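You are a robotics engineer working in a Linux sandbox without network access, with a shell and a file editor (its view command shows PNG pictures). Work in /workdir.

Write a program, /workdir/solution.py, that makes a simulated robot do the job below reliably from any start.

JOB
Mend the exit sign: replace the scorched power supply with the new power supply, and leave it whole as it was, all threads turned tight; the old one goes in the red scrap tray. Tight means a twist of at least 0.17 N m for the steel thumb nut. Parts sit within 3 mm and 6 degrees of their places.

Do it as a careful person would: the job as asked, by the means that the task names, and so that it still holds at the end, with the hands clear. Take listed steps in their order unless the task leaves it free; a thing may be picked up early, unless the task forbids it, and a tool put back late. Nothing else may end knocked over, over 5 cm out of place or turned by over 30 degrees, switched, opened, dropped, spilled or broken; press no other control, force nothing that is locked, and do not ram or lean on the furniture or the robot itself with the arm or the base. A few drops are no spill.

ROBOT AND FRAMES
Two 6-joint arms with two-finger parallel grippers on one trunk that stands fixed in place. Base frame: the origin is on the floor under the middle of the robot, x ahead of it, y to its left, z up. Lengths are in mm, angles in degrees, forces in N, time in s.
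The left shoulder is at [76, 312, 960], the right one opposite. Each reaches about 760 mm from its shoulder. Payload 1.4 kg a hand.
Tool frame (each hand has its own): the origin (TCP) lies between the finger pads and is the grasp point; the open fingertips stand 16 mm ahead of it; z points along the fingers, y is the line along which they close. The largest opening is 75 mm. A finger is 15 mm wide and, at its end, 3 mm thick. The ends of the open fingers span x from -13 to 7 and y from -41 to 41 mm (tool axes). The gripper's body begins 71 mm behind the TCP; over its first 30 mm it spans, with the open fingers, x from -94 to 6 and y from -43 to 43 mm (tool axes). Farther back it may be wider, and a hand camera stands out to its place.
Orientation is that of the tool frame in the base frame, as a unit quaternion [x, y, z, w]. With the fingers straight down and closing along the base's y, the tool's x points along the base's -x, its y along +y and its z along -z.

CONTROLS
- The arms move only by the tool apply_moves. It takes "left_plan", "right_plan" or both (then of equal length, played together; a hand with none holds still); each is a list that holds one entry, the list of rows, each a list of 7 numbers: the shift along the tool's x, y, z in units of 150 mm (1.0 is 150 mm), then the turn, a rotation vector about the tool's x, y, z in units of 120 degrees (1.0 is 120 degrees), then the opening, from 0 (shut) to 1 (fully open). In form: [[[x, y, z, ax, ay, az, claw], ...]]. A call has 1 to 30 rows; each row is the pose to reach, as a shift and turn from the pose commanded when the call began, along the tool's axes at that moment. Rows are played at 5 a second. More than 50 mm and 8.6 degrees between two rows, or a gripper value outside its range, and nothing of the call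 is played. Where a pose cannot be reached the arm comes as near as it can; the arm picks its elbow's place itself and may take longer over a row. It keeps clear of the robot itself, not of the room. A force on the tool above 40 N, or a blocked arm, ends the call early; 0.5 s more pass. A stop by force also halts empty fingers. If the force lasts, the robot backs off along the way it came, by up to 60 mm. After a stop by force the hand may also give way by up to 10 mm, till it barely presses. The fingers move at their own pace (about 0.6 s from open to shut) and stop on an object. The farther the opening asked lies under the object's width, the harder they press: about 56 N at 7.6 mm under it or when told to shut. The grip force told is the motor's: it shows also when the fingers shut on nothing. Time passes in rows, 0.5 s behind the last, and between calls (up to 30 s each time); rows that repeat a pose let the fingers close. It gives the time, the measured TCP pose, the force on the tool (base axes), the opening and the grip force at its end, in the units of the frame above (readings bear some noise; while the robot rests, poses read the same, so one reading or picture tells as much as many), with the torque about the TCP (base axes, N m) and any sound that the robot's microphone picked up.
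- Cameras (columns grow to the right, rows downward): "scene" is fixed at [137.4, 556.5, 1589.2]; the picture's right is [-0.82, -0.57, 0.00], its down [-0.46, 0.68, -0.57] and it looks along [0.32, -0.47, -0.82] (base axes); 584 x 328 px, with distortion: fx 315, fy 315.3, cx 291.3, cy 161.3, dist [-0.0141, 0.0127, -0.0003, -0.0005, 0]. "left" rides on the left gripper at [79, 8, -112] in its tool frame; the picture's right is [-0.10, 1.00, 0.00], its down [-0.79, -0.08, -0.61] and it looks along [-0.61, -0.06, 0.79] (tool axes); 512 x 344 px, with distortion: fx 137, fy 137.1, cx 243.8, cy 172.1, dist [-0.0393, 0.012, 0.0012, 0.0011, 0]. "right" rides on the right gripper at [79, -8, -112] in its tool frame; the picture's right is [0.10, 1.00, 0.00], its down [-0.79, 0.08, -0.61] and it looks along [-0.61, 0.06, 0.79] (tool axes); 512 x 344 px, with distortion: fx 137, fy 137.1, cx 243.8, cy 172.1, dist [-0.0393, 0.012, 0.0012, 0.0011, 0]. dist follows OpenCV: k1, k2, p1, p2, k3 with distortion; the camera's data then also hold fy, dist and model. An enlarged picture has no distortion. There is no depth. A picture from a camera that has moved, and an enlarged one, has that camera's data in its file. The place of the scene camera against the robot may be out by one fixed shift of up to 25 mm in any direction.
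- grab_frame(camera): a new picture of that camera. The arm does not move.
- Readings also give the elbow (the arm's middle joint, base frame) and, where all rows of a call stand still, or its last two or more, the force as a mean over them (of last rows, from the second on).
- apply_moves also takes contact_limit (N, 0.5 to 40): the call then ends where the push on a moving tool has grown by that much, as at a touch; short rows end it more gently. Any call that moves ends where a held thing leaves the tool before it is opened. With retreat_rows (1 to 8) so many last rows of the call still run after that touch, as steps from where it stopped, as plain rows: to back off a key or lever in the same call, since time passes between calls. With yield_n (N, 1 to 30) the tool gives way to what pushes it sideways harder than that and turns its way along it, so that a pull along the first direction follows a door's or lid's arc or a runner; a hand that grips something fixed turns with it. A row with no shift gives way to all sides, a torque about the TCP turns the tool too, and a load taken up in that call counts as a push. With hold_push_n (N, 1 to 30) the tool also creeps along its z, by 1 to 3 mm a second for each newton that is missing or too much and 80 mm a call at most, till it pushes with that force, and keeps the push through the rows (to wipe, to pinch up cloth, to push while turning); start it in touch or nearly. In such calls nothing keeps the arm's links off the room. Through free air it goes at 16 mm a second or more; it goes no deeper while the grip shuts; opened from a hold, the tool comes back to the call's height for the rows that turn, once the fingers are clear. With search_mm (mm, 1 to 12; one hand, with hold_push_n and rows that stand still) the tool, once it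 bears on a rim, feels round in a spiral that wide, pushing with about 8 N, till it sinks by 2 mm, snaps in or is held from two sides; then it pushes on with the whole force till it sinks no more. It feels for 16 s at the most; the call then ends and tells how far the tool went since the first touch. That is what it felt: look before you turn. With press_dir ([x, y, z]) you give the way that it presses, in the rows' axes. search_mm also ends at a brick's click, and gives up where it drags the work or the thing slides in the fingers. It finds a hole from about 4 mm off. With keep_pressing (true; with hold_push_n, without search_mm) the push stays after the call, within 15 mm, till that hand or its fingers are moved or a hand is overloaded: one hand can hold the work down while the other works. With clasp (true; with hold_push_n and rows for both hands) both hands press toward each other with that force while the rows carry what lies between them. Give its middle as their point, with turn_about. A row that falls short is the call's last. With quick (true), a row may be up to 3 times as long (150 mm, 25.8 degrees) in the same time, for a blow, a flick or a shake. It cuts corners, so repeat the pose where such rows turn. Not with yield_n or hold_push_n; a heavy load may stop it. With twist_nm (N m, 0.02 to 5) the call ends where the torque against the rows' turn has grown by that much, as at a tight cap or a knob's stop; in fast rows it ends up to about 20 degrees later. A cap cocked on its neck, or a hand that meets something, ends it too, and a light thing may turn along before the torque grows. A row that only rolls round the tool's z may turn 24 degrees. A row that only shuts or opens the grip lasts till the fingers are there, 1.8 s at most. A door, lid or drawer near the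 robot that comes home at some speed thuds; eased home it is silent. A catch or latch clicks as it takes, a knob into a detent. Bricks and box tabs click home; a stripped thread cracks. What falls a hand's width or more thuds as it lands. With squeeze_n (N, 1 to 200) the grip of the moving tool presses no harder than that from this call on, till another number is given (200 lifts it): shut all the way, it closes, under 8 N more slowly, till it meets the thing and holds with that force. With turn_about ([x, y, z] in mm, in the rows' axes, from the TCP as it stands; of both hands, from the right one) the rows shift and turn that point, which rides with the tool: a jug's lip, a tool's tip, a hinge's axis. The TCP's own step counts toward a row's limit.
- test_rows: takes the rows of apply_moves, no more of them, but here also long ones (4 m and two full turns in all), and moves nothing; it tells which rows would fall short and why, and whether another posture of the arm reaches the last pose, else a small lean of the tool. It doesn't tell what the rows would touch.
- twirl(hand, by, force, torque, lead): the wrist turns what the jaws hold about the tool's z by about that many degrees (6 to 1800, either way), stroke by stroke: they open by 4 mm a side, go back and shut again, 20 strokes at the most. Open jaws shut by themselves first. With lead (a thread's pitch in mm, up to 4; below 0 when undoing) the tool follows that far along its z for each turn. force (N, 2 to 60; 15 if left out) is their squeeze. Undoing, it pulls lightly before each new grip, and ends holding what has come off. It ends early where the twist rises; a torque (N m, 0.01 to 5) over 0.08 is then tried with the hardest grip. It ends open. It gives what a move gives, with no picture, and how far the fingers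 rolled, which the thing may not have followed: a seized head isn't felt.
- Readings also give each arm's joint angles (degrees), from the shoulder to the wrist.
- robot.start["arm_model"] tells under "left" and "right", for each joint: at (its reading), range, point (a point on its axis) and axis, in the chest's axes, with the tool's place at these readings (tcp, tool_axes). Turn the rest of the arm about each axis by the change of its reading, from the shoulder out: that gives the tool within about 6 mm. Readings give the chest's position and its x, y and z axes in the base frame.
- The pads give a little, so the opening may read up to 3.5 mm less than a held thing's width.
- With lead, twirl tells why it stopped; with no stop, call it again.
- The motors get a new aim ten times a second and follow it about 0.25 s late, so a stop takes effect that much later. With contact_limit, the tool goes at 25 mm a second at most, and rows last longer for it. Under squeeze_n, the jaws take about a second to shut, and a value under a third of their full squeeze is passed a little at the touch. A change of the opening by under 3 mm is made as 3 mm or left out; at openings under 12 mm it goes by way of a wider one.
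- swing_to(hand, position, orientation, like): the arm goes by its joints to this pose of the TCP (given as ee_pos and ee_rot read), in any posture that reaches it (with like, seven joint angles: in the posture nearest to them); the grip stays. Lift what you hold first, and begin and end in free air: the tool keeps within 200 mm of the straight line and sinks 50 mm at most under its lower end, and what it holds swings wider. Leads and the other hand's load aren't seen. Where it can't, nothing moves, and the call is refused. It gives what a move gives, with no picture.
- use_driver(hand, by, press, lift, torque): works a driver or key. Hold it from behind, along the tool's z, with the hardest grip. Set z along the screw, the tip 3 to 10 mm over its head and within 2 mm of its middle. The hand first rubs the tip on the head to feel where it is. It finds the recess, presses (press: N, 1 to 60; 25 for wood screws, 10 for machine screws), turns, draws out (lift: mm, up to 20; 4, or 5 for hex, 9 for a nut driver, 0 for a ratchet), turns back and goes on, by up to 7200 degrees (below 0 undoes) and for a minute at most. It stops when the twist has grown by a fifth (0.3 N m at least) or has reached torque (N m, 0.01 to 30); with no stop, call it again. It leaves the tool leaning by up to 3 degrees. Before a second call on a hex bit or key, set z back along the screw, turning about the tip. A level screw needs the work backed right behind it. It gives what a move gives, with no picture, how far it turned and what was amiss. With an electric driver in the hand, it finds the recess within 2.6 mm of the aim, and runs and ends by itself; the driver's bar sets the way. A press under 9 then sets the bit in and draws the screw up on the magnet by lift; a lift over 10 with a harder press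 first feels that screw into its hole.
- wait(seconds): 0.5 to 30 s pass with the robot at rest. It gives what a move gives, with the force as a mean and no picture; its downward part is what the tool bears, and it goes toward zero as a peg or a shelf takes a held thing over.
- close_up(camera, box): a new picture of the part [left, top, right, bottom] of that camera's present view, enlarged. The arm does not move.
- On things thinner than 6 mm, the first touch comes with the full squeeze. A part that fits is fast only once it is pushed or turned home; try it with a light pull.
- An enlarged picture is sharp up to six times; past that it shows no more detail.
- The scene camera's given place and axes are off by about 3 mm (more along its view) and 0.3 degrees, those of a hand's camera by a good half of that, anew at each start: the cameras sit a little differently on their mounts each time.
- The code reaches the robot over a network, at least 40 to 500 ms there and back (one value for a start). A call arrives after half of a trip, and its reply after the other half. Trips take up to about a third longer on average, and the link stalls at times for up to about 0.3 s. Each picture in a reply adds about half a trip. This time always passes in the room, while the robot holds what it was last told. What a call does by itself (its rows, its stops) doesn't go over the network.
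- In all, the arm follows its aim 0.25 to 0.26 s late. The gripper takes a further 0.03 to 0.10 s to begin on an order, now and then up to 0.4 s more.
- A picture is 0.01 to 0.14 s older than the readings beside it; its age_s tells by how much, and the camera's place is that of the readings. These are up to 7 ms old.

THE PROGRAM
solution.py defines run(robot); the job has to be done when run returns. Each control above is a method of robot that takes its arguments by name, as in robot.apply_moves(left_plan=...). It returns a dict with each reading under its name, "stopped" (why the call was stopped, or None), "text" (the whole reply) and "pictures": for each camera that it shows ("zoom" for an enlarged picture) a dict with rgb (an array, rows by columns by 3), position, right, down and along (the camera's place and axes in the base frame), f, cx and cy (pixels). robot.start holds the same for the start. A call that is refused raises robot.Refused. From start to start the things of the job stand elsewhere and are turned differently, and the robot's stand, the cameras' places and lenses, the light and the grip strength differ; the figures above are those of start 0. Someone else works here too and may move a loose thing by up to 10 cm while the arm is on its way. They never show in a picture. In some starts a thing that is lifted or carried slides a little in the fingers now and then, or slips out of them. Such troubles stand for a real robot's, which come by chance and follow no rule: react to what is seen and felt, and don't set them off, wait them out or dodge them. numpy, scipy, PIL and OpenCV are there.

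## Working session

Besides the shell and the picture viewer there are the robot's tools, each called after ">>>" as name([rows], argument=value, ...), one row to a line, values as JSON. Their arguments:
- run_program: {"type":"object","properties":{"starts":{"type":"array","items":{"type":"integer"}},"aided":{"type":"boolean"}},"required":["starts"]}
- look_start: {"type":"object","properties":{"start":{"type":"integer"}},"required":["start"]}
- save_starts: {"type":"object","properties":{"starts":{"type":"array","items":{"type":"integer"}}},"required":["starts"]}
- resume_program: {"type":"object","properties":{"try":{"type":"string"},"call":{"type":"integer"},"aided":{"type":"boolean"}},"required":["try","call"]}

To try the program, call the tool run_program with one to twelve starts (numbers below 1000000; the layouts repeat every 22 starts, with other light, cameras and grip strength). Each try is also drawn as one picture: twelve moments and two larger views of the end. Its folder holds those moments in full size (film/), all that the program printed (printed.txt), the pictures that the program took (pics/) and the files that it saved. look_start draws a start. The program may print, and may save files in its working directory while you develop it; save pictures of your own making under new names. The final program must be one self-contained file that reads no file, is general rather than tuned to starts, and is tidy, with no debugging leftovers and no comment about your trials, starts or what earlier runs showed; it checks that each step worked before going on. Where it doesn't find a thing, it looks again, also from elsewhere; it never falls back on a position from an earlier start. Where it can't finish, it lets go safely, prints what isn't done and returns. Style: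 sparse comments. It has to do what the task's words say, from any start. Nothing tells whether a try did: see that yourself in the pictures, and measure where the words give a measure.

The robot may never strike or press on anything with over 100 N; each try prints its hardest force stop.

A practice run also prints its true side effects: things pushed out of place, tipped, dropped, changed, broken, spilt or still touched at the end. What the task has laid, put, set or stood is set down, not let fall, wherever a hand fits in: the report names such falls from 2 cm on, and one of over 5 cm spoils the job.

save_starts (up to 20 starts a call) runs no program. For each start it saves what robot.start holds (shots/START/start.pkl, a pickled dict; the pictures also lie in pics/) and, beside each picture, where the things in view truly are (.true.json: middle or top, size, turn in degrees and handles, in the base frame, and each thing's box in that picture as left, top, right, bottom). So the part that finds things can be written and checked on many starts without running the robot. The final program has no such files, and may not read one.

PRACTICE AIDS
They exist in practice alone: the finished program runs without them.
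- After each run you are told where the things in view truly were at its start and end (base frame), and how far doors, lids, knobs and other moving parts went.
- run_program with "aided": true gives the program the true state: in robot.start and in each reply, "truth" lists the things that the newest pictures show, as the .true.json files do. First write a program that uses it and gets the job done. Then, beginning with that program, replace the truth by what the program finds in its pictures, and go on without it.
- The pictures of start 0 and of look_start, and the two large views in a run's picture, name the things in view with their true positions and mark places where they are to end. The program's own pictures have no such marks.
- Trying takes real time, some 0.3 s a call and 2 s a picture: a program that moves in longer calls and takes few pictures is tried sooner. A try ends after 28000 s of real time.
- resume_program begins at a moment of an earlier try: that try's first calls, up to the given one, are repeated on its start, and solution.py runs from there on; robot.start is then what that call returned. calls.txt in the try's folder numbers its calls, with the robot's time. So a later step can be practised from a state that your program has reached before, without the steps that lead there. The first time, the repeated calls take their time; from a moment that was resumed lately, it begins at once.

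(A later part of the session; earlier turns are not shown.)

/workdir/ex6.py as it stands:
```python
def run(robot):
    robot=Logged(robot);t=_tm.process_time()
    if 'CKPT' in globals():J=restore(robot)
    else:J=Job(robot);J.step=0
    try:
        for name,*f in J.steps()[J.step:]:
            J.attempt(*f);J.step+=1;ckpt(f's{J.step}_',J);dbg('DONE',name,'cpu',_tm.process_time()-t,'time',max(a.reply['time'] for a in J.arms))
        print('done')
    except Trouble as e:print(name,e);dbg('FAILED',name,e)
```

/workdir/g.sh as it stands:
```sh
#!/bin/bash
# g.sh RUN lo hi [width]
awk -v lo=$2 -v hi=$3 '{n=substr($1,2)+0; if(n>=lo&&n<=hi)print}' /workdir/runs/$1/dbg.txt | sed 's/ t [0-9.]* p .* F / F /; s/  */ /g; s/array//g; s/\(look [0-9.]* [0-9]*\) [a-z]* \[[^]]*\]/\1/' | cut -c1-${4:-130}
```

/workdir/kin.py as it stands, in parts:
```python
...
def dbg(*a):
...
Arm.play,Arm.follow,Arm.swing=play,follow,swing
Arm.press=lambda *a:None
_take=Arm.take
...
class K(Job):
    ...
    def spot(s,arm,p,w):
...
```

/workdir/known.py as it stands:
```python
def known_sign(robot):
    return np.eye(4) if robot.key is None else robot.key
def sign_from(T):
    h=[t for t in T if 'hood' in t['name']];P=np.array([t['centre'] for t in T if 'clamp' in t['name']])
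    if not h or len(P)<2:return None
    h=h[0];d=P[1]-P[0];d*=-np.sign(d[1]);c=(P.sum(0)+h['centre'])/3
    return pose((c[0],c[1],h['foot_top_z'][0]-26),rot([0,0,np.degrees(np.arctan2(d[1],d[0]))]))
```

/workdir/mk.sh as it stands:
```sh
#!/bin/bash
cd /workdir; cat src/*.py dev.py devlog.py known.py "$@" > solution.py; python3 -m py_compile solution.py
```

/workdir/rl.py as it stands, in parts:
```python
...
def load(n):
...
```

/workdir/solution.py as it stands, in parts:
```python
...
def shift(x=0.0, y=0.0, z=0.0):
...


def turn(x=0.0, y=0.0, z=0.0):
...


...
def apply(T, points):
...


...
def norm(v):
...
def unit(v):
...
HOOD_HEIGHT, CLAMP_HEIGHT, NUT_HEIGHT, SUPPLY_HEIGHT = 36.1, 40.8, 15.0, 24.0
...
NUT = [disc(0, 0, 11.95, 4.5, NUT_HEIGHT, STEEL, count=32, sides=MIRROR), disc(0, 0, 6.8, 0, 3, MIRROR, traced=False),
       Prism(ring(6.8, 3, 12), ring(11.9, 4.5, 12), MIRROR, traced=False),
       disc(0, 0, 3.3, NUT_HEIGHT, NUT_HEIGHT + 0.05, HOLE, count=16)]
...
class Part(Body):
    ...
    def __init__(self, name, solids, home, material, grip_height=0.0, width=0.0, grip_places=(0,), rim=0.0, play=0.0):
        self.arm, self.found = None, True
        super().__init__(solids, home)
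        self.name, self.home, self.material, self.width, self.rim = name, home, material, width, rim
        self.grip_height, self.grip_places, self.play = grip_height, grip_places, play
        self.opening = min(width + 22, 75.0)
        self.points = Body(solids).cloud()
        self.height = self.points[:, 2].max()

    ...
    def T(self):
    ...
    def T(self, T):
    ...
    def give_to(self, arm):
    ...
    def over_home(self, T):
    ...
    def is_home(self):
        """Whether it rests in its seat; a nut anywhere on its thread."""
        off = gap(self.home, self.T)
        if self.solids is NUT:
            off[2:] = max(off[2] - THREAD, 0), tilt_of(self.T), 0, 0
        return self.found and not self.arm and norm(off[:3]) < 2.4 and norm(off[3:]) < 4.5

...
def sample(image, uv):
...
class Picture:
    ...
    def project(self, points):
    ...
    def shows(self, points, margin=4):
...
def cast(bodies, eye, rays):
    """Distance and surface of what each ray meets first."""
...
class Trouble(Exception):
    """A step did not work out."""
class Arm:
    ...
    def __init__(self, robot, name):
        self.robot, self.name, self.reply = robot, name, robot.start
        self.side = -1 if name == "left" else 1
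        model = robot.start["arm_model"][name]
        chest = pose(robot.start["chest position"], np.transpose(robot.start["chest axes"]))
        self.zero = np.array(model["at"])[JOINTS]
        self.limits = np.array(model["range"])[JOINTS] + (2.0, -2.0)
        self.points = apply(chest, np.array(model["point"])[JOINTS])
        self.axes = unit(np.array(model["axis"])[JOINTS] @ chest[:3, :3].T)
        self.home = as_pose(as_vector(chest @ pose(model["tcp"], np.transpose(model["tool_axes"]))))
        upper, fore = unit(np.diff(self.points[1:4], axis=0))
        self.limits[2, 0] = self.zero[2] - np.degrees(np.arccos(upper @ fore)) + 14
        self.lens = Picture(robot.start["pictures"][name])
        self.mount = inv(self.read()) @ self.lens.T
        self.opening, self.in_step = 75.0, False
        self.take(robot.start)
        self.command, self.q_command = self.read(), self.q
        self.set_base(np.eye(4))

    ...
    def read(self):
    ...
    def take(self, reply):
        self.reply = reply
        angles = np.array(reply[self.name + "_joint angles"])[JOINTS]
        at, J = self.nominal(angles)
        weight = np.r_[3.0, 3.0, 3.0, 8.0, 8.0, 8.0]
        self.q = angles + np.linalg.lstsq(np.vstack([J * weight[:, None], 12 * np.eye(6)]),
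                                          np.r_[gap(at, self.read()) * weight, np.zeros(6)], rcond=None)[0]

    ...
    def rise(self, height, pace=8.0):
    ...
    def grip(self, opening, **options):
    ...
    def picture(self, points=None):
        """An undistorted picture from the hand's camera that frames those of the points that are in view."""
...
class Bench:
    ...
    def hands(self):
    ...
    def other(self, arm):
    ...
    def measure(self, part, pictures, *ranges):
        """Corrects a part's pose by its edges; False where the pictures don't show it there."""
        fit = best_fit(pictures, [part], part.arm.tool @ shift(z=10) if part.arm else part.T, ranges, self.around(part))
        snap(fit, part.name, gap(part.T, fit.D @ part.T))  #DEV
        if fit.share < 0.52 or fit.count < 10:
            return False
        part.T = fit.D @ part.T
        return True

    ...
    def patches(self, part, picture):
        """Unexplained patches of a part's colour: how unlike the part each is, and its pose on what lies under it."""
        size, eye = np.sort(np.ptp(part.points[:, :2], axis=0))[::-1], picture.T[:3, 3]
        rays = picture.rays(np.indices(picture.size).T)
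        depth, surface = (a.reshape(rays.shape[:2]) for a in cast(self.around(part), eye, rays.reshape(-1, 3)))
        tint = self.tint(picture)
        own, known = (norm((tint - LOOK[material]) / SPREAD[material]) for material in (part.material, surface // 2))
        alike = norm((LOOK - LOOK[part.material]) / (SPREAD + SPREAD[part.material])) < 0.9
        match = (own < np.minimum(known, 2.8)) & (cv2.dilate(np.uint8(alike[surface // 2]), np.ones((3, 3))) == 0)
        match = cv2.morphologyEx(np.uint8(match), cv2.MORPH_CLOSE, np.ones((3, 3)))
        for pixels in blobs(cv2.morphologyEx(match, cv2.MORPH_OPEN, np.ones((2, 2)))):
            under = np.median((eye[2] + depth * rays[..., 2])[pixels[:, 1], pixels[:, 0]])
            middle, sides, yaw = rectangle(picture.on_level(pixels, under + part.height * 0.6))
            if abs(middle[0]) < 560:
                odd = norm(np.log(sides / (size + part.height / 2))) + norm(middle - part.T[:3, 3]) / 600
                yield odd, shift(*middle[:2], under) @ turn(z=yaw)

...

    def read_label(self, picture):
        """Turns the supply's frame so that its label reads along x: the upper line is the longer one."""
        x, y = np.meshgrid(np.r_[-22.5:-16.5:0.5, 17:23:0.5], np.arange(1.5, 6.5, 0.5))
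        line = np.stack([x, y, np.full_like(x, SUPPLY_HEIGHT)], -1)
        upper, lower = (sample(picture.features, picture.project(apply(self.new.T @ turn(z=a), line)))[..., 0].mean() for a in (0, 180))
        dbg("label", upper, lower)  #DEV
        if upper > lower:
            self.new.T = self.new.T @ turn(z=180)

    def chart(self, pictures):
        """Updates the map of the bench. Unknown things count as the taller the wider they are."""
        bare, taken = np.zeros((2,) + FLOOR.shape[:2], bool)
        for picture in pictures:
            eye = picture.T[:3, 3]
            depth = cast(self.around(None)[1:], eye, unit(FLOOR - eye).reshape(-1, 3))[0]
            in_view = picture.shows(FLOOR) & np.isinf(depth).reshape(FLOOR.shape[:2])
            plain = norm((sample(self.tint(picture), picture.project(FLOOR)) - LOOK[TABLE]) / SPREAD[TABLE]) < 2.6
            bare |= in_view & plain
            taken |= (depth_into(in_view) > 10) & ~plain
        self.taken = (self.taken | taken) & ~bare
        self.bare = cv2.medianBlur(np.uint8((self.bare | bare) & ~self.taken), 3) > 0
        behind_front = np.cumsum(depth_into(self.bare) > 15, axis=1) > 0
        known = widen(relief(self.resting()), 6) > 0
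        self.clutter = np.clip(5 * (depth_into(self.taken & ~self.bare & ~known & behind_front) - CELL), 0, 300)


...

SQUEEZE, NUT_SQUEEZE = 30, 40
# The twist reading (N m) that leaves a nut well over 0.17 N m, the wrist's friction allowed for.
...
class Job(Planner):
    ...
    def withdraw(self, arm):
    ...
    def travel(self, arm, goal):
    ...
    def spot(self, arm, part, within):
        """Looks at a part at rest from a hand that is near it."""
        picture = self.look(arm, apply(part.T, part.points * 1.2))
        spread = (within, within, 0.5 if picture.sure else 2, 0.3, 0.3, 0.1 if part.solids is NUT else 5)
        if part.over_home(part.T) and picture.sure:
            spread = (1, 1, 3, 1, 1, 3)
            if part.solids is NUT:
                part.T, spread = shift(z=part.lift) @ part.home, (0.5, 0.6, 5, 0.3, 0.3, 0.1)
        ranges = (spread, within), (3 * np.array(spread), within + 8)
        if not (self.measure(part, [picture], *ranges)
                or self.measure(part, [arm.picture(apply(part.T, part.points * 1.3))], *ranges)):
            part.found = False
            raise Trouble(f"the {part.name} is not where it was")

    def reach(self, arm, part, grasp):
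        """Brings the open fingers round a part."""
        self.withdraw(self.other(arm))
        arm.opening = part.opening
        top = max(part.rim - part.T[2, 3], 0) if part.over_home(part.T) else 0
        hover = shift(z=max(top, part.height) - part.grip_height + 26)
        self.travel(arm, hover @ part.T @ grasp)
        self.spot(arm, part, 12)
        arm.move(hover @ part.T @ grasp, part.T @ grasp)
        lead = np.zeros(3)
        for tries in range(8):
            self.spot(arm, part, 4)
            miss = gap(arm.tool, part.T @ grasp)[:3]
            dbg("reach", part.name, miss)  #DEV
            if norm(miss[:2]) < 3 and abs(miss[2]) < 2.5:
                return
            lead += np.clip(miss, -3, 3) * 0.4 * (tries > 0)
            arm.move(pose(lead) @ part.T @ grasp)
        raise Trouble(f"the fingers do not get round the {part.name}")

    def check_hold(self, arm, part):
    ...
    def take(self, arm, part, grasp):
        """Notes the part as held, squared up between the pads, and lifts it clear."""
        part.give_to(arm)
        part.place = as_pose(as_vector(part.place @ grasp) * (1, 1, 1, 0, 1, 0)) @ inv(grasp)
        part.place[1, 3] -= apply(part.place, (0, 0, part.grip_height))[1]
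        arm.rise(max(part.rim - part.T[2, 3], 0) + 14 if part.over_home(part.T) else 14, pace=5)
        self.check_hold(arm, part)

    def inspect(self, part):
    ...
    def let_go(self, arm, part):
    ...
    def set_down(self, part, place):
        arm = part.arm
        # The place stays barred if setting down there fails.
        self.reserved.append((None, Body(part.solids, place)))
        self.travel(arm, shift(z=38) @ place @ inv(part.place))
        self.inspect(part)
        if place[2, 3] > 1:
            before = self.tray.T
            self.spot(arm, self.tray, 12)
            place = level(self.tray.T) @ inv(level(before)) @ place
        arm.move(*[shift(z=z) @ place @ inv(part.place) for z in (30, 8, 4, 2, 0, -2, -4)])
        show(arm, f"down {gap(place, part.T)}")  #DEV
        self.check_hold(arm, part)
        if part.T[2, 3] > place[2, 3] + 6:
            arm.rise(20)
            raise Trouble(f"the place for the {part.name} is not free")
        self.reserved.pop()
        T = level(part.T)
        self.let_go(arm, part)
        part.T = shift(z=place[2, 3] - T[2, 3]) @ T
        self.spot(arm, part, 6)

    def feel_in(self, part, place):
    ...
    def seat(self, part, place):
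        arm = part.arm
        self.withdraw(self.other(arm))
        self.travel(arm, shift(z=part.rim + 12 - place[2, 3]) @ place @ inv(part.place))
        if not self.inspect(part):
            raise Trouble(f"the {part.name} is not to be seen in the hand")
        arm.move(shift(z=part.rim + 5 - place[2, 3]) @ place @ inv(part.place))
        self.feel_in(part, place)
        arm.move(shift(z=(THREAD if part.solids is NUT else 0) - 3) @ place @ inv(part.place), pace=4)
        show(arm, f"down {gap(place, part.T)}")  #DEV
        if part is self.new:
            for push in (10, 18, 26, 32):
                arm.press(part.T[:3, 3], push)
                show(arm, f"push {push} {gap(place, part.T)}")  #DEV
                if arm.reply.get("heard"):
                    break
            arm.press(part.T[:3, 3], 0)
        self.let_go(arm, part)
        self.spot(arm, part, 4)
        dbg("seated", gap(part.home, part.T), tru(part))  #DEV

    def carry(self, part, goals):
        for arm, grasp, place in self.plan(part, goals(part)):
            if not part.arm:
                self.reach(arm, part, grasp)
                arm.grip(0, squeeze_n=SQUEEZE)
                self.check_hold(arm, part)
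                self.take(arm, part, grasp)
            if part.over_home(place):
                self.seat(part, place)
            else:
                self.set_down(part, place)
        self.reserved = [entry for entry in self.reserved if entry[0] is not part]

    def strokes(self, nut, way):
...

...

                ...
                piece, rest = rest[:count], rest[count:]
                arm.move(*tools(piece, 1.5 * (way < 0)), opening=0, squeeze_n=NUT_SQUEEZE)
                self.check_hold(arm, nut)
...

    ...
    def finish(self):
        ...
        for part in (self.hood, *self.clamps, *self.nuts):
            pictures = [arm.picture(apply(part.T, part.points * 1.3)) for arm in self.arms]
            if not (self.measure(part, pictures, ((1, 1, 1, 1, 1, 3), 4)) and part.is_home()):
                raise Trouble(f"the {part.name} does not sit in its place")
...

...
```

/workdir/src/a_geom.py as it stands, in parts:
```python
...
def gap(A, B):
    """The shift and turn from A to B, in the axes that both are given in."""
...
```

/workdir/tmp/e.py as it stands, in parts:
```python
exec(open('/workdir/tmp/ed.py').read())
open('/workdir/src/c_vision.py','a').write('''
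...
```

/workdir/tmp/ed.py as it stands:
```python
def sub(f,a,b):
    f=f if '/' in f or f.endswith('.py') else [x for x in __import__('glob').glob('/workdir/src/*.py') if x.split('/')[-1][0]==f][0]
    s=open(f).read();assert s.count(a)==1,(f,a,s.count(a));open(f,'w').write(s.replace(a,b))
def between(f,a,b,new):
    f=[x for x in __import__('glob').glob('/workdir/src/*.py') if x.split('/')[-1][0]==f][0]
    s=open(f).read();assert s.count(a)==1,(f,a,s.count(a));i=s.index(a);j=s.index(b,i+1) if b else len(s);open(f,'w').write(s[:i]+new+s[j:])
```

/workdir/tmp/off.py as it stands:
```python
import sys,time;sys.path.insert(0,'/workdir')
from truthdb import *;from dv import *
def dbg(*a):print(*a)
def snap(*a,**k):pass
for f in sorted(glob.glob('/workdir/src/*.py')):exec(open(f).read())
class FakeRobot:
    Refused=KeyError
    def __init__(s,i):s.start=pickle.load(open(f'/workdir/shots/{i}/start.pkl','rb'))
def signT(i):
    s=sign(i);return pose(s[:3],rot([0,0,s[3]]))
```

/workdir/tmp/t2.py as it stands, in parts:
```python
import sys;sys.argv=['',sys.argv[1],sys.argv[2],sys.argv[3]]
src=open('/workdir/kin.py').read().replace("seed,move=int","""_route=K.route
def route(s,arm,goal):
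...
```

View /workdir/tmp/m1.png

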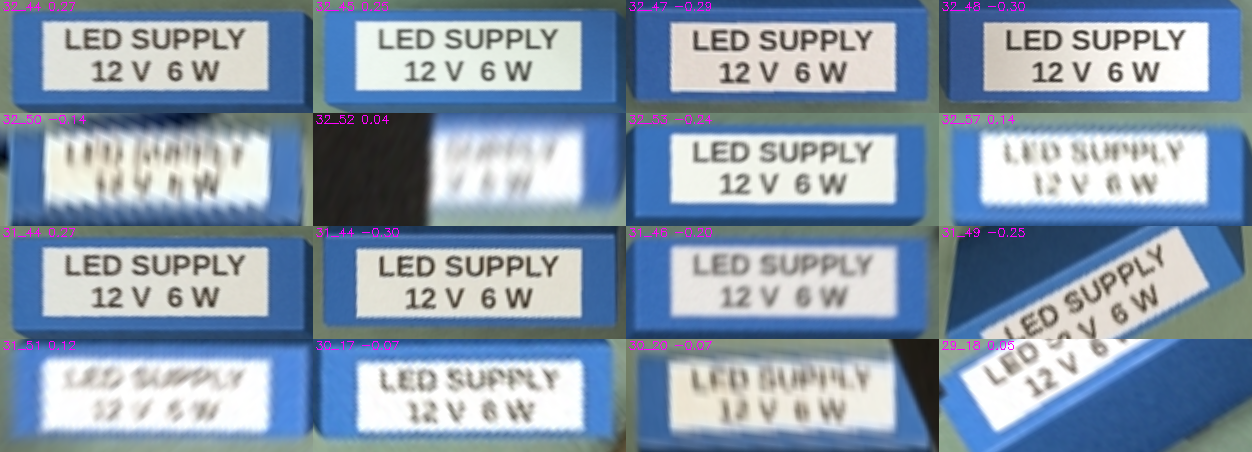

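```bash
cd /workdir && python3 - <<'E'
exec(open('tmp/ed.py').read())
between('e','    def read_label(self, picture):','    def chart(','''    def read_label(self, picture):
        """Turns the supply's frame so that its label reads along x (the upper line is the longer); True if it had to."""
        x, y = np.meshgrid(np.r_[-22.5:-16.5:0.5, 17:23:0.5], np.arange(1.5, 6.5, 0.5))
        ends = np.c_[x.ravel(), y.ravel(), np.full(x.size, SUPPLY_HEIGHT)]
        lines, eye = np.array([apply(self.new.T @ turn(z=yaw), ends) for yaw in (0, 180)]), picture.T[:3, 3]
        seen = np.all([picture.shows(line) & np.isinf(cast(self.hands(), eye, unit(line - eye))[0]) for line in lines], 0)
        upper, lower = sample(picture.features, picture.project(lines))[:, seen, 0].sum(1) / x.size
        dbg("label", upper, lower)  #DEV
        if upper > lower + 0.02:
            self.new.T = self.new.T @ turn(z=180)
        return upper > lower + 0.02

''')
sub('e','''+ norm(middle - part.T[:3, 3]) / 600
''','''+ norm(middle - [part.T[:3, 3], eye]).sum() / 800
''')
sub('e','''        if fit.share < 0.52 or fit.count < 10:
''','''        if fit.share < (0.38 if part.solids is NUT and not part.arm else 0.52) or fit.count < 10:
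''')
sub('d','''        self.opening, self.in_step = 75.0, False
''','''        self.opening, self.in_step, self.heard = 75.0, False, ""
''')
sub('d','''        self.reply = reply
''','''        self.reply = reply
        self.heard += str(reply.get("heard") or "")
''')
sub('b','self.arm, self.found = None, True','self.arm, self.found, self.loose = None, True, False')
sub('b','return self.found and not self.arm and norm','return self.found and not (self.arm or self.loose) and norm')
sub('g','SQUEEZE, NUT_SQUEEZE = 30, 40','SQUEEZE, HOOD_SQUEEZE = 40, 30')
sub('g','squeeze_n=NUT_SQUEEZE','squeeze_n=SQUEEZE')
sub('g','arm.grip(0, squeeze_n=SQUEEZE)','arm.grip(0, squeeze_n=HOOD_SQUEEZE if part is self.hood else SQUEEZE)')
sub('g','''            spread = (1, 1, 3, 1, 1, 3)
            if part.solids is NUT:
                part.T, spread = shift(z=part.lift) @ part.home, (0.5, 0.6, 5, 0.3, 0.3, 0.1)
''','''            spread = (1, 1, 3, 1, 1, 3)
            if part.solids is NUT:
                part.T, spread = shift(z=part.lift) @ part.home, (0.5, 0.6, 5, 0.3, 0.3, 0.1)
            elif part.lift < 4:
                part.T, spread = part.home, (0.6, 0.6, 2, 1, 1, 3)
''')
sub('g','''            raise Trouble(f"the {part.name} is not where it was")
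''','''            raise Trouble(f"the {part.name} is not where it was")
        if part is self.new and self.read_label(picture):
            raise Trouble(f"the {part.name} lies the other way round")
''')
sub('g','''        arm.rise(max(part.rim - part.T[2, 3], 0) + 14 if part.over_home(part.T) else 14, pace=5)
        self.check_hold(arm, part)
''','''        free = max(part.rim * part.over_home(part.T), part.T[2, 3])
        # The soft arm pulls the harder the higher it aims.
        for beyond in (14, 28, 44, 62, 75):
            arm.rise(free + beyond - part.T[2, 3], pace=5)
            self.check_hold(arm, part)
            if part.T[2, 3] > free + 6:
                return
        part.give_to(None)
        raise Trouble(f"the {part.name} does not come loose")
''')
sub('g','''        self.withdraw(self.other(arm))
        self.travel(arm, shift(z=part.rim + 12''','''        arm.heard = ""
        self.withdraw(self.other(arm))
        self.travel(arm, shift(z=part.rim + 12''')
sub('g','''                if arm.reply.get("heard"):
''','''                if "snap" in arm.heard:
''')
sub('g','''        self.let_go(arm, part)
        self.spot(arm, part, 4)
''','''        self.let_go(arm, part)
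        part.loose = part is self.new and "snap" not in arm.heard
        self.spot(arm, part, 4)
''')
sub('g','''            pictures = [arm.picture(apply(part.T, part.points * 1.3)) for arm in self.arms]
''','''            part.T = part.home
            pictures = [arm.picture(apply(part.T, part.points * 1.3)) for arm in self.arms]
''')
E
cat > fin.sh <<'E'
#!/bin/bash
cd /workdir; cat src/*.py | grep -v '#DEV' > solution.py; python3 -m py_compile solution.py
E
chmod +x fin.sh; ./fin.sh; wc solution.py; python3 kin.py 1 0 11
```

```text
 1466  8986 73254 solution.py
11 FAILED put in the new supply cpu 27 rows 1484 trunk 108 cost 3 legs 15 zmax 296 ['the new supply does not sit in its place']
```

```bash
cd /workdir && python3 - <<'E'
exec(open('tmp/ed.py').read())
sub('g','elif part.lift < 4:','elif part.lift < 4 and norm(gap(part.home, part.T)[3:]) < 8:')
sub('/workdir/kin.py',"Arm.press=lambda *a:None","Arm.press=lambda s,*a:setattr(s,'heard','snap')")
E
python3 kin.py 1 0 11; ./fin.sh
```

```text
11 ok cpu 28 rows 1973 trunk 108 cost 3 legs 15 zmax 296 []
```

>>> run_program(starts=[54,56])

```text
start 54: the program ran to its end; ended at 1173 s after 402 calls; force stops 0; side effects: none; picture: runs/033_start54/film.png
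truly, at the start (base frame, mm): green sign hood middle [483.0, 133.0, 782.0], turned -83.0 degrees; black end clamp middle [468.0, 260.0, 784.0], turned -83.0 degrees; black end clamp middle [498.0, 6.0, 784.0], turned 97.0 degrees; new power supply middle [383.0, 400.0, 750.0], turned -77.0 degrees; steel thumb nut middle [467.0, 266.0, 812.0], turned -83.0 degrees; steel thumb nut middle [499.0, 0.0, 812.0], turned -83.0 degrees; scrap tray top [473.0, -147.0, 742.0], turned -111.0 degrees; blue plug lead middle [313.0, 548.0, 741.0]; blue barrel plug middle [403.0, 526.0, 745.0], turned -83.0 degrees; red plug lead middle [299.0, 663.0, 741.0]; blue barrel plug middle [395.0, 591.0, 745.0], turned -83.0 degrees; red barrel plug middle [389.0, 640.0, 745.0], turned -83.0 degrees; red scrap tray middle [473.0, -147.0, 753.0], turned -111.0 degrees; red barrel plug middle [382.0, 705.0, 745.0], turned -83.0 degrees; exit sign leaflet middle [616.0, 147.0, 887.0], turned -81.0 degrees
truly, at the end (base frame, mm): green sign hood middle [483.0, 133.0, 782.0], turned -83.0 degrees; black end clamp middle [467.0, 260.0, 784.0], turned -83.0 degrees; black end clamp middle [497.0, 5.0, 784.0], turned 97.0 degrees; new power supply middle [483.0, 133.0, 771.0], turned -83.0 degrees; steel thumb nut middle [467.0, 266.0, 812.0], turned -169.0 degrees; steel thumb nut middle [499.0, 0.0, 812.0], turned -69.0 degrees; scorched power supply middle [459.0, -141.0, 754.0], turned -51.0 degrees; scrap tray top [473.0, -147.0, 742.0], turned -111.0 degrees; red scrap tray middle [473.0, -147.0, 753.0], turned -111.0 degrees; exit sign leaflet middle [618.0, 145.0, 887.0], turned -81.0 degrees; blue barrel plug middle [403.0, 526.0, 745.0], turned -83.0 degrees; blue plug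 lead middle [313.0, 548.0, 741.0]; blue barrel plug middle [395.0, 591.0, 745.0], turned -83.0 degrees
The exit sign is mended.

start 56: the program ran to its end; ended at 1161 s after 372 calls; force stops 0; side effects: none; picture: runs/033_start56/film.png
truly, at the start (base frame, mm): green sign hood middle [469.0, 80.0, 784.0], turned -86.0 degrees; black end clamp middle [459.0, 207.0, 787.0], turned -86.0 degrees; black end clamp middle [478.0, -48.0, 787.0], turned 94.0 degrees; new power supply middle [377.0, 120.0, 752.0], turned -75.0 degrees; steel thumb nut middle [458.0, 213.0, 815.0], turned -86.0 degrees; steel thumb nut middle [479.0, -54.0, 815.0], turned -86.0 degrees; scrap tray top [462.0, -233.0, 744.0], turned -110.0 degrees; blue plug lead middle [316.0, 502.0, 743.0]; blue barrel plug middle [405.0, 476.0, 747.0], turned -86.0 degrees; blue barrel plug middle [400.0, 541.0, 747.0], turned -86.0 degrees; red plug lead middle [307.0, 617.0, 743.0]; red barrel plug middle [396.0, 590.0, 747.0], turned -86.0 degrees; red barrel plug middle [391.0, 656.0, 747.0], turned -86.0 degrees; red scrap tray middle [462.0, -233.0, 755.0], turned -110.0 degrees; exit sign leaflet middle [614.0, 84.0, 889.0], turned -84.0 degrees
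truly, at the end (base frame, mm): green sign hood middle [469.0, 80.0, 784.0], turned -86.0 degrees; black end clamp middle [458.0, 208.0, 787.0], turned -86.0 degrees; black end clamp middle [478.0, -48.0, 787.0], turned 94.0 degrees; new power supply middle [469.0, 80.0, 773.0], turned -86.0 degrees; steel thumb nut middle [458.0, 213.0, 815.0], turned 158.0 degrees; steel thumb nut middle [479.0, -54.0, 815.0], turned -110.0 degrees; scorched power supply middle [459.0, -232.0, 756.0], turned -95.0 degrees; scrap tray top [462.0, -233.0, 744.0], turned -110.0 degrees; red scrap tray middle [462.0, -233.0, 755.0], turned -110.0 degrees; blue barrel plug middle [405.0, 476.0, 747.0], turned -86.0 degrees; blue plug lead middle [316.0, 502.0, 743.0]; exit sign leaflet middle [614.0, 84.0, 889.0], turned -84.0 degrees; red barrel plug middle [396.0, 590.0, 747.0], turned -86.0 degrees; red plug lead middle [307.0, 617.0, 743.0]
The exit sign is mended.
```

```bash
cd /workdir && cp solution.py old/solution_033_final.py && ./mk.sh ex6.py && cat >> sm.py <<'E'
    try:
        import pickle;f=open(d+'/log.pkl','rb');first={};out=[]
        while True:
            n,name,kw,r=pickle.load(f)
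            for t in r.get('truth',[]):
                if 'centre' in t and ('leaflet' in t['name'] or 'red scrap' in t['name']):
                    c=np.array(t['centre']);m=np.linalg.norm(c-first.setdefault(t['name'],c))
                    if m>0.5:out.append(f"[{n}]{t['name'].split()[-1]} {m:.0f}");first[t['name']]=c
    except EOFError:
        if out:print('    moved',*out[:8])
E
```

```text
(no output)
```

>>> run_program(starts=[54,55,58,59,60,63,65,75], aided=true)

```text
start 54: the program ran to its end; ended at 1134 s after 376 calls; force stops 0; side effects: none; picture: runs/034_start54/film.png
truly, at the start (base frame, mm): green sign hood middle [483.0, 133.0, 782.0], turned -83.0 degrees; black end clamp middle [468.0, 260.0, 784.0], turned -83.0 degrees; black end clamp middle [498.0, 6.0, 784.0], turned 97.0 degrees; new power supply middle [383.0, 400.0, 750.0], turned -77.0 degrees; steel thumb nut middle [467.0, 266.0, 812.0], turned -83.0 degrees; steel thumb nut middle [499.0, 0.0, 812.0], turned -83.0 degrees; scrap tray top [473.0, -147.0, 742.0], turned -111.0 degrees; blue plug lead middle [313.0, 548.0, 741.0]; blue barrel plug middle [403.0, 526.0, 745.0], turned -83.0 degrees; red plug lead middle [299.0, 663.0, 741.0]; blue barrel plug middle [395.0, 591.0, 745.0], turned -83.0 degrees; red barrel plug middle [389.0, 640.0, 745.0], turned -83.0 degrees; red scrap tray middle [473.0, -147.0, 753.0], turned -111.0 degrees; red barrel plug middle [382.0, 705.0, 745.0], turned -83.0 degrees; exit sign leaflet middle [616.0, 147.0, 887.0], turned -81.0 degrees
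truly, at the end (base frame, mm): green sign hood middle [483.0, 133.0, 782.0], turned -83.0 degrees; black end clamp middle [467.0, 260.0, 784.0], turned -83.0 degrees; black end clamp middle [497.0, 5.0, 784.0], turned 95.0 degrees; new power supply middle [483.0, 133.0, 771.0], turned -83.0 degrees; steel thumb nut middle [467.0, 266.0, 812.0], turned 155.0 degrees; steel thumb nut middle [499.0, 0.0, 812.0], turned -78.0 degrees; scorched power supply middle [460.0, -142.0, 754.0], turned -51.0 degrees; scrap tray top [473.0, -147.0, 742.0], turned -111.0 degrees; red scrap tray middle [473.0, -147.0, 753.0], turned -111.0 degrees; exit sign leaflet middle [617.0, 146.0, 887.0], turned -81.0 degrees; blue barrel plug middle [403.0, 526.0, 745.0], turned -83.0 degrees; blue plug lead middle [313.0, 548.0, 741.0]; blue barrel plug middle [395.0, 591.0, 745.0], turned -83.0 degrees
done

start 55: the program ran to its end; ended at 1163 s after 409 calls; force stops 0; side effects: none; picture: runs/034_start55/film.png
truly, at the start (base frame, mm): green sign hood middle [480.0, 7.0, 789.0], turned -85.0 degrees; black end clamp middle [469.0, 135.0, 792.0], turned -85.0 degrees; black end clamp middle [490.0, -120.0, 792.0], turned 95.0 degrees; new power supply middle [352.0, 215.0, 757.0], turned -36.0 degrees; steel thumb nut middle [469.0, 141.0, 820.0], turned -85.0 degrees; steel thumb nut middle [491.0, -126.0, 820.0], turned -85.0 degrees; scrap tray top [461.0, -309.0, 749.0], turned -107.0 degrees; blue plug lead middle [324.0, 428.0, 748.0]; red plug lead middle [315.0, 543.0, 748.0]; blue barrel plug middle [408.0, 468.0, 752.0], turned -85.0 degrees; blue barrel plug middle [414.0, 403.0, 752.0], turned -85.0 degrees; red barrel plug middle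 [404.0, 517.0, 752.0], turned -85.0 degrees; red scrap tray middle [461.0, -309.0, 760.0], turned -107.0 degrees; red barrel plug middle [399.0, 583.0, 752.0], turned -85.0 degrees; exit sign leaflet middle [610.0, -77.0, 894.0], turned -85.0 degrees
truly, at the end (base frame, mm): green sign hood middle [479.0, 7.0, 789.0], turned -85.0 degrees; black end clamp middle [469.0, 135.0, 792.0], turned -85.0 degrees; black end clamp middle [490.0, -120.0, 792.0], turned 94.0 degrees; new power supply middle [480.0, 7.0, 778.0], turned -85.0 degrees; steel thumb nut middle [469.0, 141.0, 820.0], turned 165.0 degrees; steel thumb nut middle [491.0, -126.0, 820.0], turned -110.0 degrees; scorched power supply middle [458.0, -310.0, 761.0], turned -92.0 degrees; scrap tray top [461.0, -309.0, 749.0], turned -107.0 degrees; red scrap tray middle [461.0, -309.0, 760.0], turned -107.0 degrees; blue plug lead middle [324.0, 428.0, 748.0]; blue barrel plug middle [414.0, 403.0, 752.0], turned -85.0 degrees; blue barrel plug middle [408.0, 468.0, 752.0], turned -85.0 degrees; red barrel plug middle [404.0, 517.0, 752.0], turned -85.0 degrees; red plug lead middle [315.0, 543.0, 748.0]; exit sign leaflet middle [611.0, -77.0, 894.0], turned -85.0 degrees; red barrel plug middle [399.0, 583.0, 752.0], turned -85.0 degrees
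done

start 58: the program ran to its end; ended at 851 s after 297 calls; force stops 0; side effects: none; picture: runs/034_start58/film.png
truly, at the start (base frame, mm): green sign hood middle [513.0, 90.0, 790.0], turned -86.0 degrees; black end clamp middle [505.0, 218.0, 792.0], turned -86.0 degrees; black end clamp middle [522.0, -37.0, 792.0], turned 94.0 degrees; new power supply middle [414.0, 292.0, 758.0], turned 40.0 degrees; steel thumb nut middle [504.0, 224.0, 820.0], turned -86.0 degrees; steel thumb nut middle [522.0, -43.0, 820.0], turned -86.0 degrees; scrap tray top [492.0, -197.0, 750.0], turned -107.0 degrees; blue plug lead middle [364.0, 514.0, 749.0]; red plug lead middle [356.0, 629.0, 749.0]; blue barrel plug middle [453.0, 487.0, 753.0], turned -86.0 degrees; blue barrel plug middle [448.0, 553.0, 753.0], turned -86.0 degrees; red barrel plug middle [445.0, 601.0, 753.0], turned -86.0 degrees; red scrap tray middle [492.0, -197.0, 761.0], turned -107.0 degrees; red barrel plug middle [441.0, 667.0, 753.0], turned -86.0 degrees
truly, at the end (base frame, mm): green sign hood middle [513.0, 91.0, 790.0], turned -86.0 degrees; black end clamp middle [436.0, 315.0, 769.0], turned 10.0 degrees; black end clamp middle [369.0, -168.0, 766.0], turned 78.0 degrees; new power supply middle [513.0, 90.0, 779.0], turned -86.0 degrees; steel thumb nut middle [516.0, 309.0, 753.0], turned 164.0 degrees; steel thumb nut middle [386.0, -112.0, 753.0], turned -3.0 degrees; scorched power supply middle [490.0, -199.0, 762.0], turned 88.0 degrees; scrap tray top [492.0, -197.0, 750.0], turned -107.0 degrees; red scrap tray middle [492.0, -197.0, 761.0], turned -107.0 degrees; blue plug lead middle [364.0, 514.0, 749.0]; blue barrel plug middle [453.0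, 487.0, 753.0], turned -86.0 degrees; blue barrel plug middle [448.0, 553.0, 753.0], turned -86.0 degrees; exit sign leaflet middle [659.0, 110.0, 895.0], turned -87.0 degrees; red plug lead middle [356.0, 629.0, 749.0]
put in the left end clamp the left end clamp is not to be seen

start 59: the program ran to its end; ended at 1322 s after 393 calls; force stops 0; side effects: none; picture: runs/034_start59/film.png
truly, at the start (base frame, mm): green sign hood middle [513.0, 83.0, 778.0], turned -85.0 degrees; black end clamp middle [503.0, 211.0, 781.0], turned -85.0 degrees; black end clamp middle [524.0, -44.0, 781.0], turned 95.0 degrees; new power supply middle [356.0, 85.0, 746.0], turned -24.0 degrees; steel thumb nut middle [503.0, 217.0, 809.0], turned -85.0 degrees; steel thumb nut middle [524.0, -50.0, 809.0], turned -85.0 degrees; scrap tray top [460.0, -173.0, 738.0], turned -107.0 degrees; red scrap tray middle [460.0, -173.0, 749.0], turned -107.0 degrees; blue plug lead middle [358.0, 504.0, 737.0]; red plug lead middle [349.0, 619.0, 737.0]; blue barrel plug middle [448.0, 478.0, 741.0], turned -85.0 degrees; blue barrel plug middle [442.0, 544.0, 741.0], turned -85.0 degrees; red barrel plug middle [438.0, 593.0, 741.0], turned -85.0 degrees; red barrel plug middle [433.0, 659.0, 741.0], turned -85.0 degrees
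truly, at the end (base frame, mm): green sign hood middle [514.0, 83.0, 778.0], turned -85.0 degrees; black end clamp middle [503.0, 211.0, 781.0], turned -85.0 degrees; black end clamp middle [524.0, -45.0, 781.0], turned 96.0 degrees; new power supply middle [513.0, 83.0, 767.0], turned -85.0 degrees; steel thumb nut middle [503.0, 217.0, 809.0], turned 159.0 degrees; steel thumb nut middle [524.0, -50.0, 809.0], turned -111.0 degrees; scorched power supply middle [458.0, -175.0, 750.0], turned -32.0 degrees; scrap tray top [460.0, -173.0, 738.0], turned -107.0 degrees; red scrap tray middle [460.0, -173.0, 749.0], turned -107.0 degrees; blue plug lead middle [358.0, 504.0, 737.0]; blue barrel plug middle [448.0, 478.0, 741.0], turned -85.0 degrees; exit sign leaflet middle [639.0, 193.0, 883.0], turned -82.0 degrees; blue barrel plug middle [442.0, 544.0, 741.0], turned -85.0 degrees; red barrel plug middle [438.0, 593.0, 741.0], turned -85.0 degrees; red plug lead middle [349.0, 619.0, 737.0]
done

start 60: the program ran to its end; ended at 100 s after 145 calls; force stops 0; side effects: none; picture: runs/034_start60/film.png
truly, at the start (base frame, mm): green sign hood middle [499.0, 68.0, 782.0], turned -84.0 degrees; black end clamp middle [486.0, 195.0, 785.0], turned -84.0 degrees; black end clamp middle [513.0, -60.0, 785.0], turned 96.0 degrees; new power supply middle [501.0, 391.0, 750.0], turned 6.0 degrees; steel thumb nut middle [486.0, 201.0, 813.0], turned -84.0 degrees; steel thumb nut middle [513.0, -66.0, 813.0], turned -84.0 degrees; scrap tray top [469.0, -255.0, 742.0], turned -105.0 degrees; blue plug lead middle [335.0, 485.0, 741.0]; red plug lead middle [324.0, 600.0, 741.0]; blue barrel plug middle [425.0, 461.0, 745.0], turned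 -84.0 degrees; blue barrel plug middle [419.0, 527.0, 745.0], turned -84.0 degrees; red barrel plug middle [413.0, 576.0, 745.0], turned -84.0 degrees; red scrap tray middle [469.0, -255.0, 753.0], turned -105.0 degrees; red barrel plug middle [407.0, 642.0, 745.0], turned -84.0 degrees; exit sign leaflet middle [636.0, 20.0, 887.0], turned -87.0 degrees
truly, at the end (base frame, mm): green sign hood middle [499.0, 68.0, 782.0], turned -84.0 degrees; black end clamp middle [486.0, 195.0, 785.0], turned -84.0 degrees; black end clamp middle [513.0, -60.0, 785.0], turned 96.0 degrees; new power supply middle [501.0, 391.0, 750.0], turned 6.0 degrees; steel thumb nut middle [486.0, 201.0, 813.0], turned -84.0 degrees; steel thumb nut middle [513.0, -66.0, 813.0], turned -84.0 degrees; scrap tray top [469.0, -255.0, 742.0], turned -105.0 degrees; red scrap tray middle [469.0, -255.0, 753.0], turned -105.0 degrees; blue barrel plug middle [425.0, 461.0, 745.0], turned -84.0 degrees; blue plug lead middle [335.0, 485.0, 741.0]; blue barrel plug middle [419.0, 527.0, 745.0], turned -84.0 degrees; red barrel plug middle [413.0, 576.0, 745.0], turned -84.0 degrees; red plug lead middle [324.0, 600.0, 741.0]; exit sign leaflet middle [636.0, 20.0, 887.0], turned -87.0 degrees
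find the sign, the new supply and the tray the new supply is not to be seen

start 63: the program ran to its end; ended at 1210 s after 401 calls; force stops 0; side effects: none; picture: runs/034_start63/film.png
truly, at the start (base frame, mm): green sign hood middle [456.0, -200.0, 775.0], turned -129.0 degrees; black end clamp middle [536.0, -100.0, 777.0], turned -129.0 degrees; black end clamp middle [377.0, -300.0, 777.0], turned 51.0 degrees; new power supply middle [394.0, -146.0, 743.0], turned -121.0 degrees; steel thumb nut middle [540.0, -95.0, 805.0], turned -129.0 degrees; steel thumb nut middle [373.0, -304.0, 805.0], turned -129.0 degrees; scrap tray top [211.0, -407.0, 735.0], turned -153.0 degrees; red scrap tray middle [211.0, -407.0, 746.0], turned -153.0 degrees; exit sign leaflet middle [546.0, -321.0, 880.0], turned -127.0 degrees; blue plug lead middle [632.0, 213.0, 734.0]
truly, at the end (base frame, mm): green sign hood middle [456.0, -200.0, 775.0], turned -129.0 degrees; black end clamp middle [536.0, -101.0, 777.0], turned -128.0 degrees; black end clamp middle [376.0, -300.0, 777.0], turned 51.0 degrees; new power supply middle [456.0, -200.0, 764.0], turned -129.0 degrees; steel thumb nut middle [540.0, -95.0, 805.0], turned -156.0 degrees; steel thumb nut middle [373.0, -304.0, 805.0], turned -153.0 degrees; scorched power supply middle [213.0, -416.0, 747.0], turned -123.0 degrees; scrap tray top [211.0, -407.0, 735.0], turned -153.0 degrees; exit sign leaflet middle [546.0, -321.0, 880.0], turned -127.0 degrees; red scrap tray middle [211.0, -407.0, 746.0], turned -153.0 degrees; blue plug lead middle [632.0, 213.0, 734.0]
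done

start 65: the program ran to its end; ended at 581 s after 169 calls; force stops 0; side effects: none; picture: runs/034_start65/film.png
truly, at the start (base frame, mm): green sign hood middle [502.0, 23.0, 788.0], turned -96.0 degrees; black end clamp middle [515.0, 150.0, 791.0], turned -96.0 degrees; black end clamp middle [488.0, -104.0, 791.0], turned 84.0 degrees; new power supply middle [381.0, 233.0, 756.0], turned -159.0 degrees; steel thumb nut middle [516.0, 156.0, 819.0], turned -96.0 degrees; steel thumb nut middle [487.0, -110.0, 819.0], turned -96.0 degrees; scrap tray top [390.0, -270.0, 748.0], turned -73.0 degrees; blue plug lead middle [428.0, 466.0, 747.0]; red scrap tray middle [390.0, -270.0, 759.0], turned -73.0 degrees; red plug lead middle [441.0, 581.0, 747.0]; blue barrel plug middle [511.0, 424.0, 751.0], turned -96.0 degrees; blue barrel plug middle [518.0, 490.0, 751.0], turned -96.0 degrees; red barrel plug middle [524.0, 538.0, 751.0], turned -96.0 degrees; exit sign leaflet middle [639.0, 10.0, 893.0], turned -91.0 degrees; red barrel plug middle [531.0, 604.0, 751.0], turned -96.0 degrees
truly, at the end (base frame, mm): green sign hood middle [391.0, -38.0, 762.0], turned -96.0 degrees; black end clamp middle [401.0, 138.0, 765.0], turned -65.0 degrees; black end clamp middle [525.0, -252.0, 765.0], turned 98.0 degrees; new power supply middle [381.0, 233.0, 756.0], turned -159.0 degrees; steel thumb nut middle [518.0, 242.0, 752.0], turned 158.0 degrees; steel thumb nut middle [494.0, -195.0, 752.0], turned -96.0 degrees; scorched power supply middle [387.0, -272.0, 760.0], turned -104.0 degrees; scrap tray top [390.0, -270.0, 748.0], turned -73.0 degrees; blue barrel plug middle [511.0, 424.0, 751.0], turned -96.0 degrees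; blue plug lead middle [428.0, 466.0, 747.0]; exit sign leaflet middle [639.0, 10.0, 893.0], turned -91.0 degrees; blue barrel plug middle [518.0, 490.0, 751.0], turned -96.0 degrees; red barrel plug middle [524.0, 538.0, 751.0], turned -96.0 degrees; red plug lead middle [441.0, 581.0, 747.0]; red barrel plug middle [531.0, 604.0, 751.0], turned -96.0 degrees
put in the new supply it found no way there; nothing moved

start 75: the program ran to its end; ended at 1449 s after 473 calls; force stops 0; side effects: none; picture: runs/034_start75/film.png
truly, at the start (base frame, mm): green sign hood middle [479.0, -38.0, 791.0], turned -91.0 degrees; black end clamp middle [480.0, 90.0, 793.0], turned -91.0 degrees; black end clamp middle [478.0, -166.0, 793.0], turned 89.0 degrees; new power supply middle [557.0, 268.0, 759.0], turned -59.0 degrees; steel thumb nut middle [481.0, 96.0, 821.0], turned -91.0 degrees; steel thumb nut middle [478.0, -172.0, 821.0], turned -91.0 degrees; scrap tray top [425.0, -353.0, 751.0], turned -77.0 degrees; blue plug lead middle [364.0, 396.0, 750.0]; red plug lead middle [365.0, 511.0, 750.0]; blue barrel plug middle [451.0, 428.0, 754.0], turned -91.0 degrees; red scrap tray middle [425.0, -353.0, 762.0], turned -77.0 degrees; red barrel plug middle [451.0, 477.0, 754.0], turned -91.0 degrees; blue barrel plug middle [450.0, 362.0, 754.0], turned -91.0 degrees; red barrel plug middle [452.0, 543.0, 754.0], turned -91.0 degrees; exit sign leaflet middle [610.0, -141.0, 896.0], turned -87.0 degrees
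truly, at the end (base frame, mm): green sign hood middle [479.0, -37.0, 791.0], turned -90.0 degrees; black end clamp middle [480.0, 90.0, 793.0], turned -90.0 degrees; black end clamp middle [477.0, -166.0, 793.0], turned 89.0 degrees; steel thumb nut middle [481.0, 96.0, 821.0], turned -177.0 degrees; steel thumb nut middle [478.0, -172.0, 821.0], turned -55.0 degrees; scorched power supply middle [423.0, -354.0, 763.0], turned -108.0 degrees; scrap tray top [425.0, -353.0, 751.0], turned -77.0 degrees; blue plug lead middle [364.0, 396.0, 750.0]; red scrap tray middle [425.0, -353.0, 762.0], turned -77.0 degrees; blue barrel plug middle [450.0, 362.0, 754.0], turned -91.0 degrees; blue barrel plug middle [451.0, 428.0, 754.0], turned -91.0 degrees; red plug lead middle [365.0, 511.0, 750.0]; red barrel plug middle [451.0, 477.0, 754.0], turned -91.0 degrees; exit sign leaflet middle [610.0, -141.0, 896.0], turned -87.0 degrees
done
```

```bash
cd /workdir && python3 sm.py 034 | cut -c1-420
```

```text
034_start54 taps 2 1 1 1 2 3 | seat 0.1 0.8 1.1 0.8 5.9 6.3 | fin 0.4 0.5 1.2 0.9 0.2 | tight 0.41 0.54 | push 10 18 | label -0.25 -0.28 -0.25 -0.27 | badlooks 0 | low
    [143]pop; [166]snap
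    moved [127]leaflet 1
034_start55 taps 1 2 1 4 3 3 | seat 0.2 1.4 0.4 0.7 6.3 6.0 | fin 0.7 0.3 0.6 0.3 0.1 | tight 0.36 0.4 | push 10 18 26 32 | label -0.24 -0.23 -0.27 -0.3 | badlooks 0 | low 122:clamp0.0 125:clamp0.1
    [145]pop; [170]snap; [194]the left end clamp is not where it was
    moved [246]leaflet 1
034_start58 taps 2 1 | seat 0.1 0.9 | fin | tight | push 10 | label -0.33 -0.28 -0.26 -0.27 | badlooks 0 | low
    [151]pop; [164]stopped in row 6 (right hand): the held thing left the tool;; [164]stopped in row 6 (right hand): the held thing left the tool; the comma; [204]snap; [228]stopped in row 13 (left hand): the held thing left the tool;; [228]stopped in row 13 (left hand): the held thing left the tool; the comma; [243]the left end clamp is not to be seen; [256]the left end clamp is not to be seen; [269]the left end cla
034_start59 taps 1 1 1 1 6 1 | seat 0.5 1.0 0.2 0.8 5.8 6.5 | fin 0.8 0.5 0.7 0.6 0.6 | tight 0.37 0.38 | push 10 18 | label -0.22 -0.19 -0.21 -0.22 | badlooks 1 | low 195:nut0.46
    [145]pop; [165]snap
034_start60 taps | seat | fin | tight | push | label | badlooks 0 | low
    [25]the new supply is not to be seen; [49]the new supply is not to be seen; [73]the new supply is not to be seen; [97]the new supply is not to be seen; [121]the new supply is not to be seen; [145]the new supply is not to be seen; [145]find the sign, the new supply and the tray the new supply is not to be
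034_start63 taps 3 2 3 1 3 2 | seat 0.2 0.6 0.3 0.8 6.1 5.9 | fin 0.4 0.8 0.8 0.3 0.6 | tight 0.47 0.42 | push 10 | label -0.25 -0.34 -0.28 -0.34 | badlooks 1 | low
    [152]pop; [175]snap
034_start65 taps | seat | fin | tight | push | label 0.26 | badlooks 0 | low
    [147]pop; [154]right hand out of reach, approached as far as the arm can; [157]it found no way there; nothing moved; [157]it found no way there; nothing moved; [160]it found no way there; nothing moved; [160]it found no way there; nothing moved; [163]it found no way there; nothing moved; [163]it found no way there; nothing moved; [166]it found no way there; nothing moved; [166]it found no way there; nothing moved
034_start75 taps 1 1 1 3 3 1 5 3 | seat 0.3 0.9 34.4 34.9 0.8 0.4 6.0 6.2 | fin 0.5 0.7 0.8 0.6 0.4 | tight 0.44 0.42 | push 10 | label -0.29 -0.31 -0.33 -0.29 -0.28 -0.22 -0.29 | badlooks 2 | low 206:nut0.0 208:nut0.0
    [147]pop; [148]stopped in row 7 (right hand): the held thing left the tool;; [148]stopped in row 7 (right hand): the held thing left the tool; the comma; [197]snap; [228]the left end clamp does not sit in its place; [254]the left end clamp does not sit in its place; [299]the right thumb nut is not where it was
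```

```bash
cd /workdir && ./g.sh 034_start60 10 26 170; ./g.sh 034_start65 146 158 210 | grep -v fit; ls runs/034_start60/pics | sed -n 1,28p | tr '\n' ' '
```

```text
[10] fit5 look 0.99 509 [-0.09 -0.84 0.35 0.07 -0.1 -0.05]
[10] route inf 285.49 300 0
[11] route inf 288.12 300 0
[13] fit6 look 0.98 532 [ 0.76 0.39 1.16 0.65 -0.41 0.16]
[14] fit7 look 0.99 460 [ 1.73 -0.92 -0.64 -0.46 -0.05 -0.01]
[17] fit8 find scrap tray 0.9 107 [317.81 -64.82 0.57 0.02 0.07 69.26] [0.9, 0.31, 0.06, 0.44, 0.17, 0.29, 0.9, 0.28, 0.05, 0.44, 0.17, 0.28]
[18] fit24 find new supply 0.36 53 [-321.89 4.09 -0.06 0. -0. -89.46] [0.06, 0.05, 0.06, 0.35, 0.36, 0.03, 0.06, 0.05, 0.07, 0.35, 0.36, 0.03]
[19] fit32 find new supply 0.15 25 [-411.52 -34.17 0.03 -0.02 -0.01 90.13] [0.15, 0.05, 0.02, 0.01, 0.02, 0.04, 0.15, 0.05, 0.02, 0.01, 0.02, 0.04]
[20] fit44 find new supply 0.0 0 [ 0. 0. 20.6 0. 0. 0. ] [0.0]
[21] fit45 find new supply 0.0 0 [ 0. 0. 20.6 0. 0. 0. ] [0.0]
[22] fit46 find new supply 0.17 28 [-475.65 -35.05 -0.03 0.04 0.04 90.08] [0.17, 0.03, 0.04, 0.08, 0.03, 0.03, 0.16, 0.03, 0.04, 0.08, 0.03, 0.03]
[23] fit58 find new supply 0.11 7 [-394.06 -38.04 0.02 -0. 0. 47.8 ] [0.11, 0.22, 0.13, 0.12, 0.29, 0.16, 0.11, 0.22, 0.13, 0.13, 0.29, 0.16]
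[24] fit74 find new supply 0.27 18 [-452.04 -35.59 -0.08 0. 0.01 -96.8 ] [0.09, 0.34, 0.17, 0.13, 0.27, 0.25, 0.09, 0.34, 0.17, 0.13, 0.27, 0.25]
[25] fit82 find new supply 0.28 54 [-403.44 -116.99 0. 0. -0. 92.98] [0.28, 0.04, 0.0, 0.01, 0.02, 0.03, 0.28, 0.04, 0.0, 0.01, 0.02, 0.03]
[25] TROUBLE the new supply is not to be seen
[147] !! apply_moves pop None None
[147] route inf 103.86 300 0
[151] down [ 1.79 -3.23 -0.36 -0.46 -0.26 -0.34] F [-1.3, -0.9, 5.1] T [0.11, 0.07, 0.03] w 23.4 34.0 
[153] CKPT s7_
[153] DONE put the scorched supply in the tray cpu 45.11 time 557.5
[153] plan new supply 10.06 0 [('right', ([26., -0., 25.]), 35, ([0., 0.]), 0, 90)]
[153] route inf 98.68 300 0
[154] TROUBLE right hand out of reach, approached as far as the arm can
[157] !! swing_to None None it found no way there; nothing moved
[157] TROUBLE it found no way there; nothing moved
000_left.json 000_left.png 000_right.json 000_right.png 000_scene.json 000_scene.png 003_zoom.json 003_zoom.png 004_zoom.json 004_zoom.png 005_zoom.json 005_zoom.png 006_zoom.json 006_zoom.png 007_zoom.json 007_zoom.png 008_zoom.json 008_zoom.png 009_zoom.json 009_zoom.png 010_zoom.json 010_zoom.png 015_zoom.json 015_zoom.png 016_zoom.json 016_zoom.png 017_zoom.json 017_zoom.png 
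```

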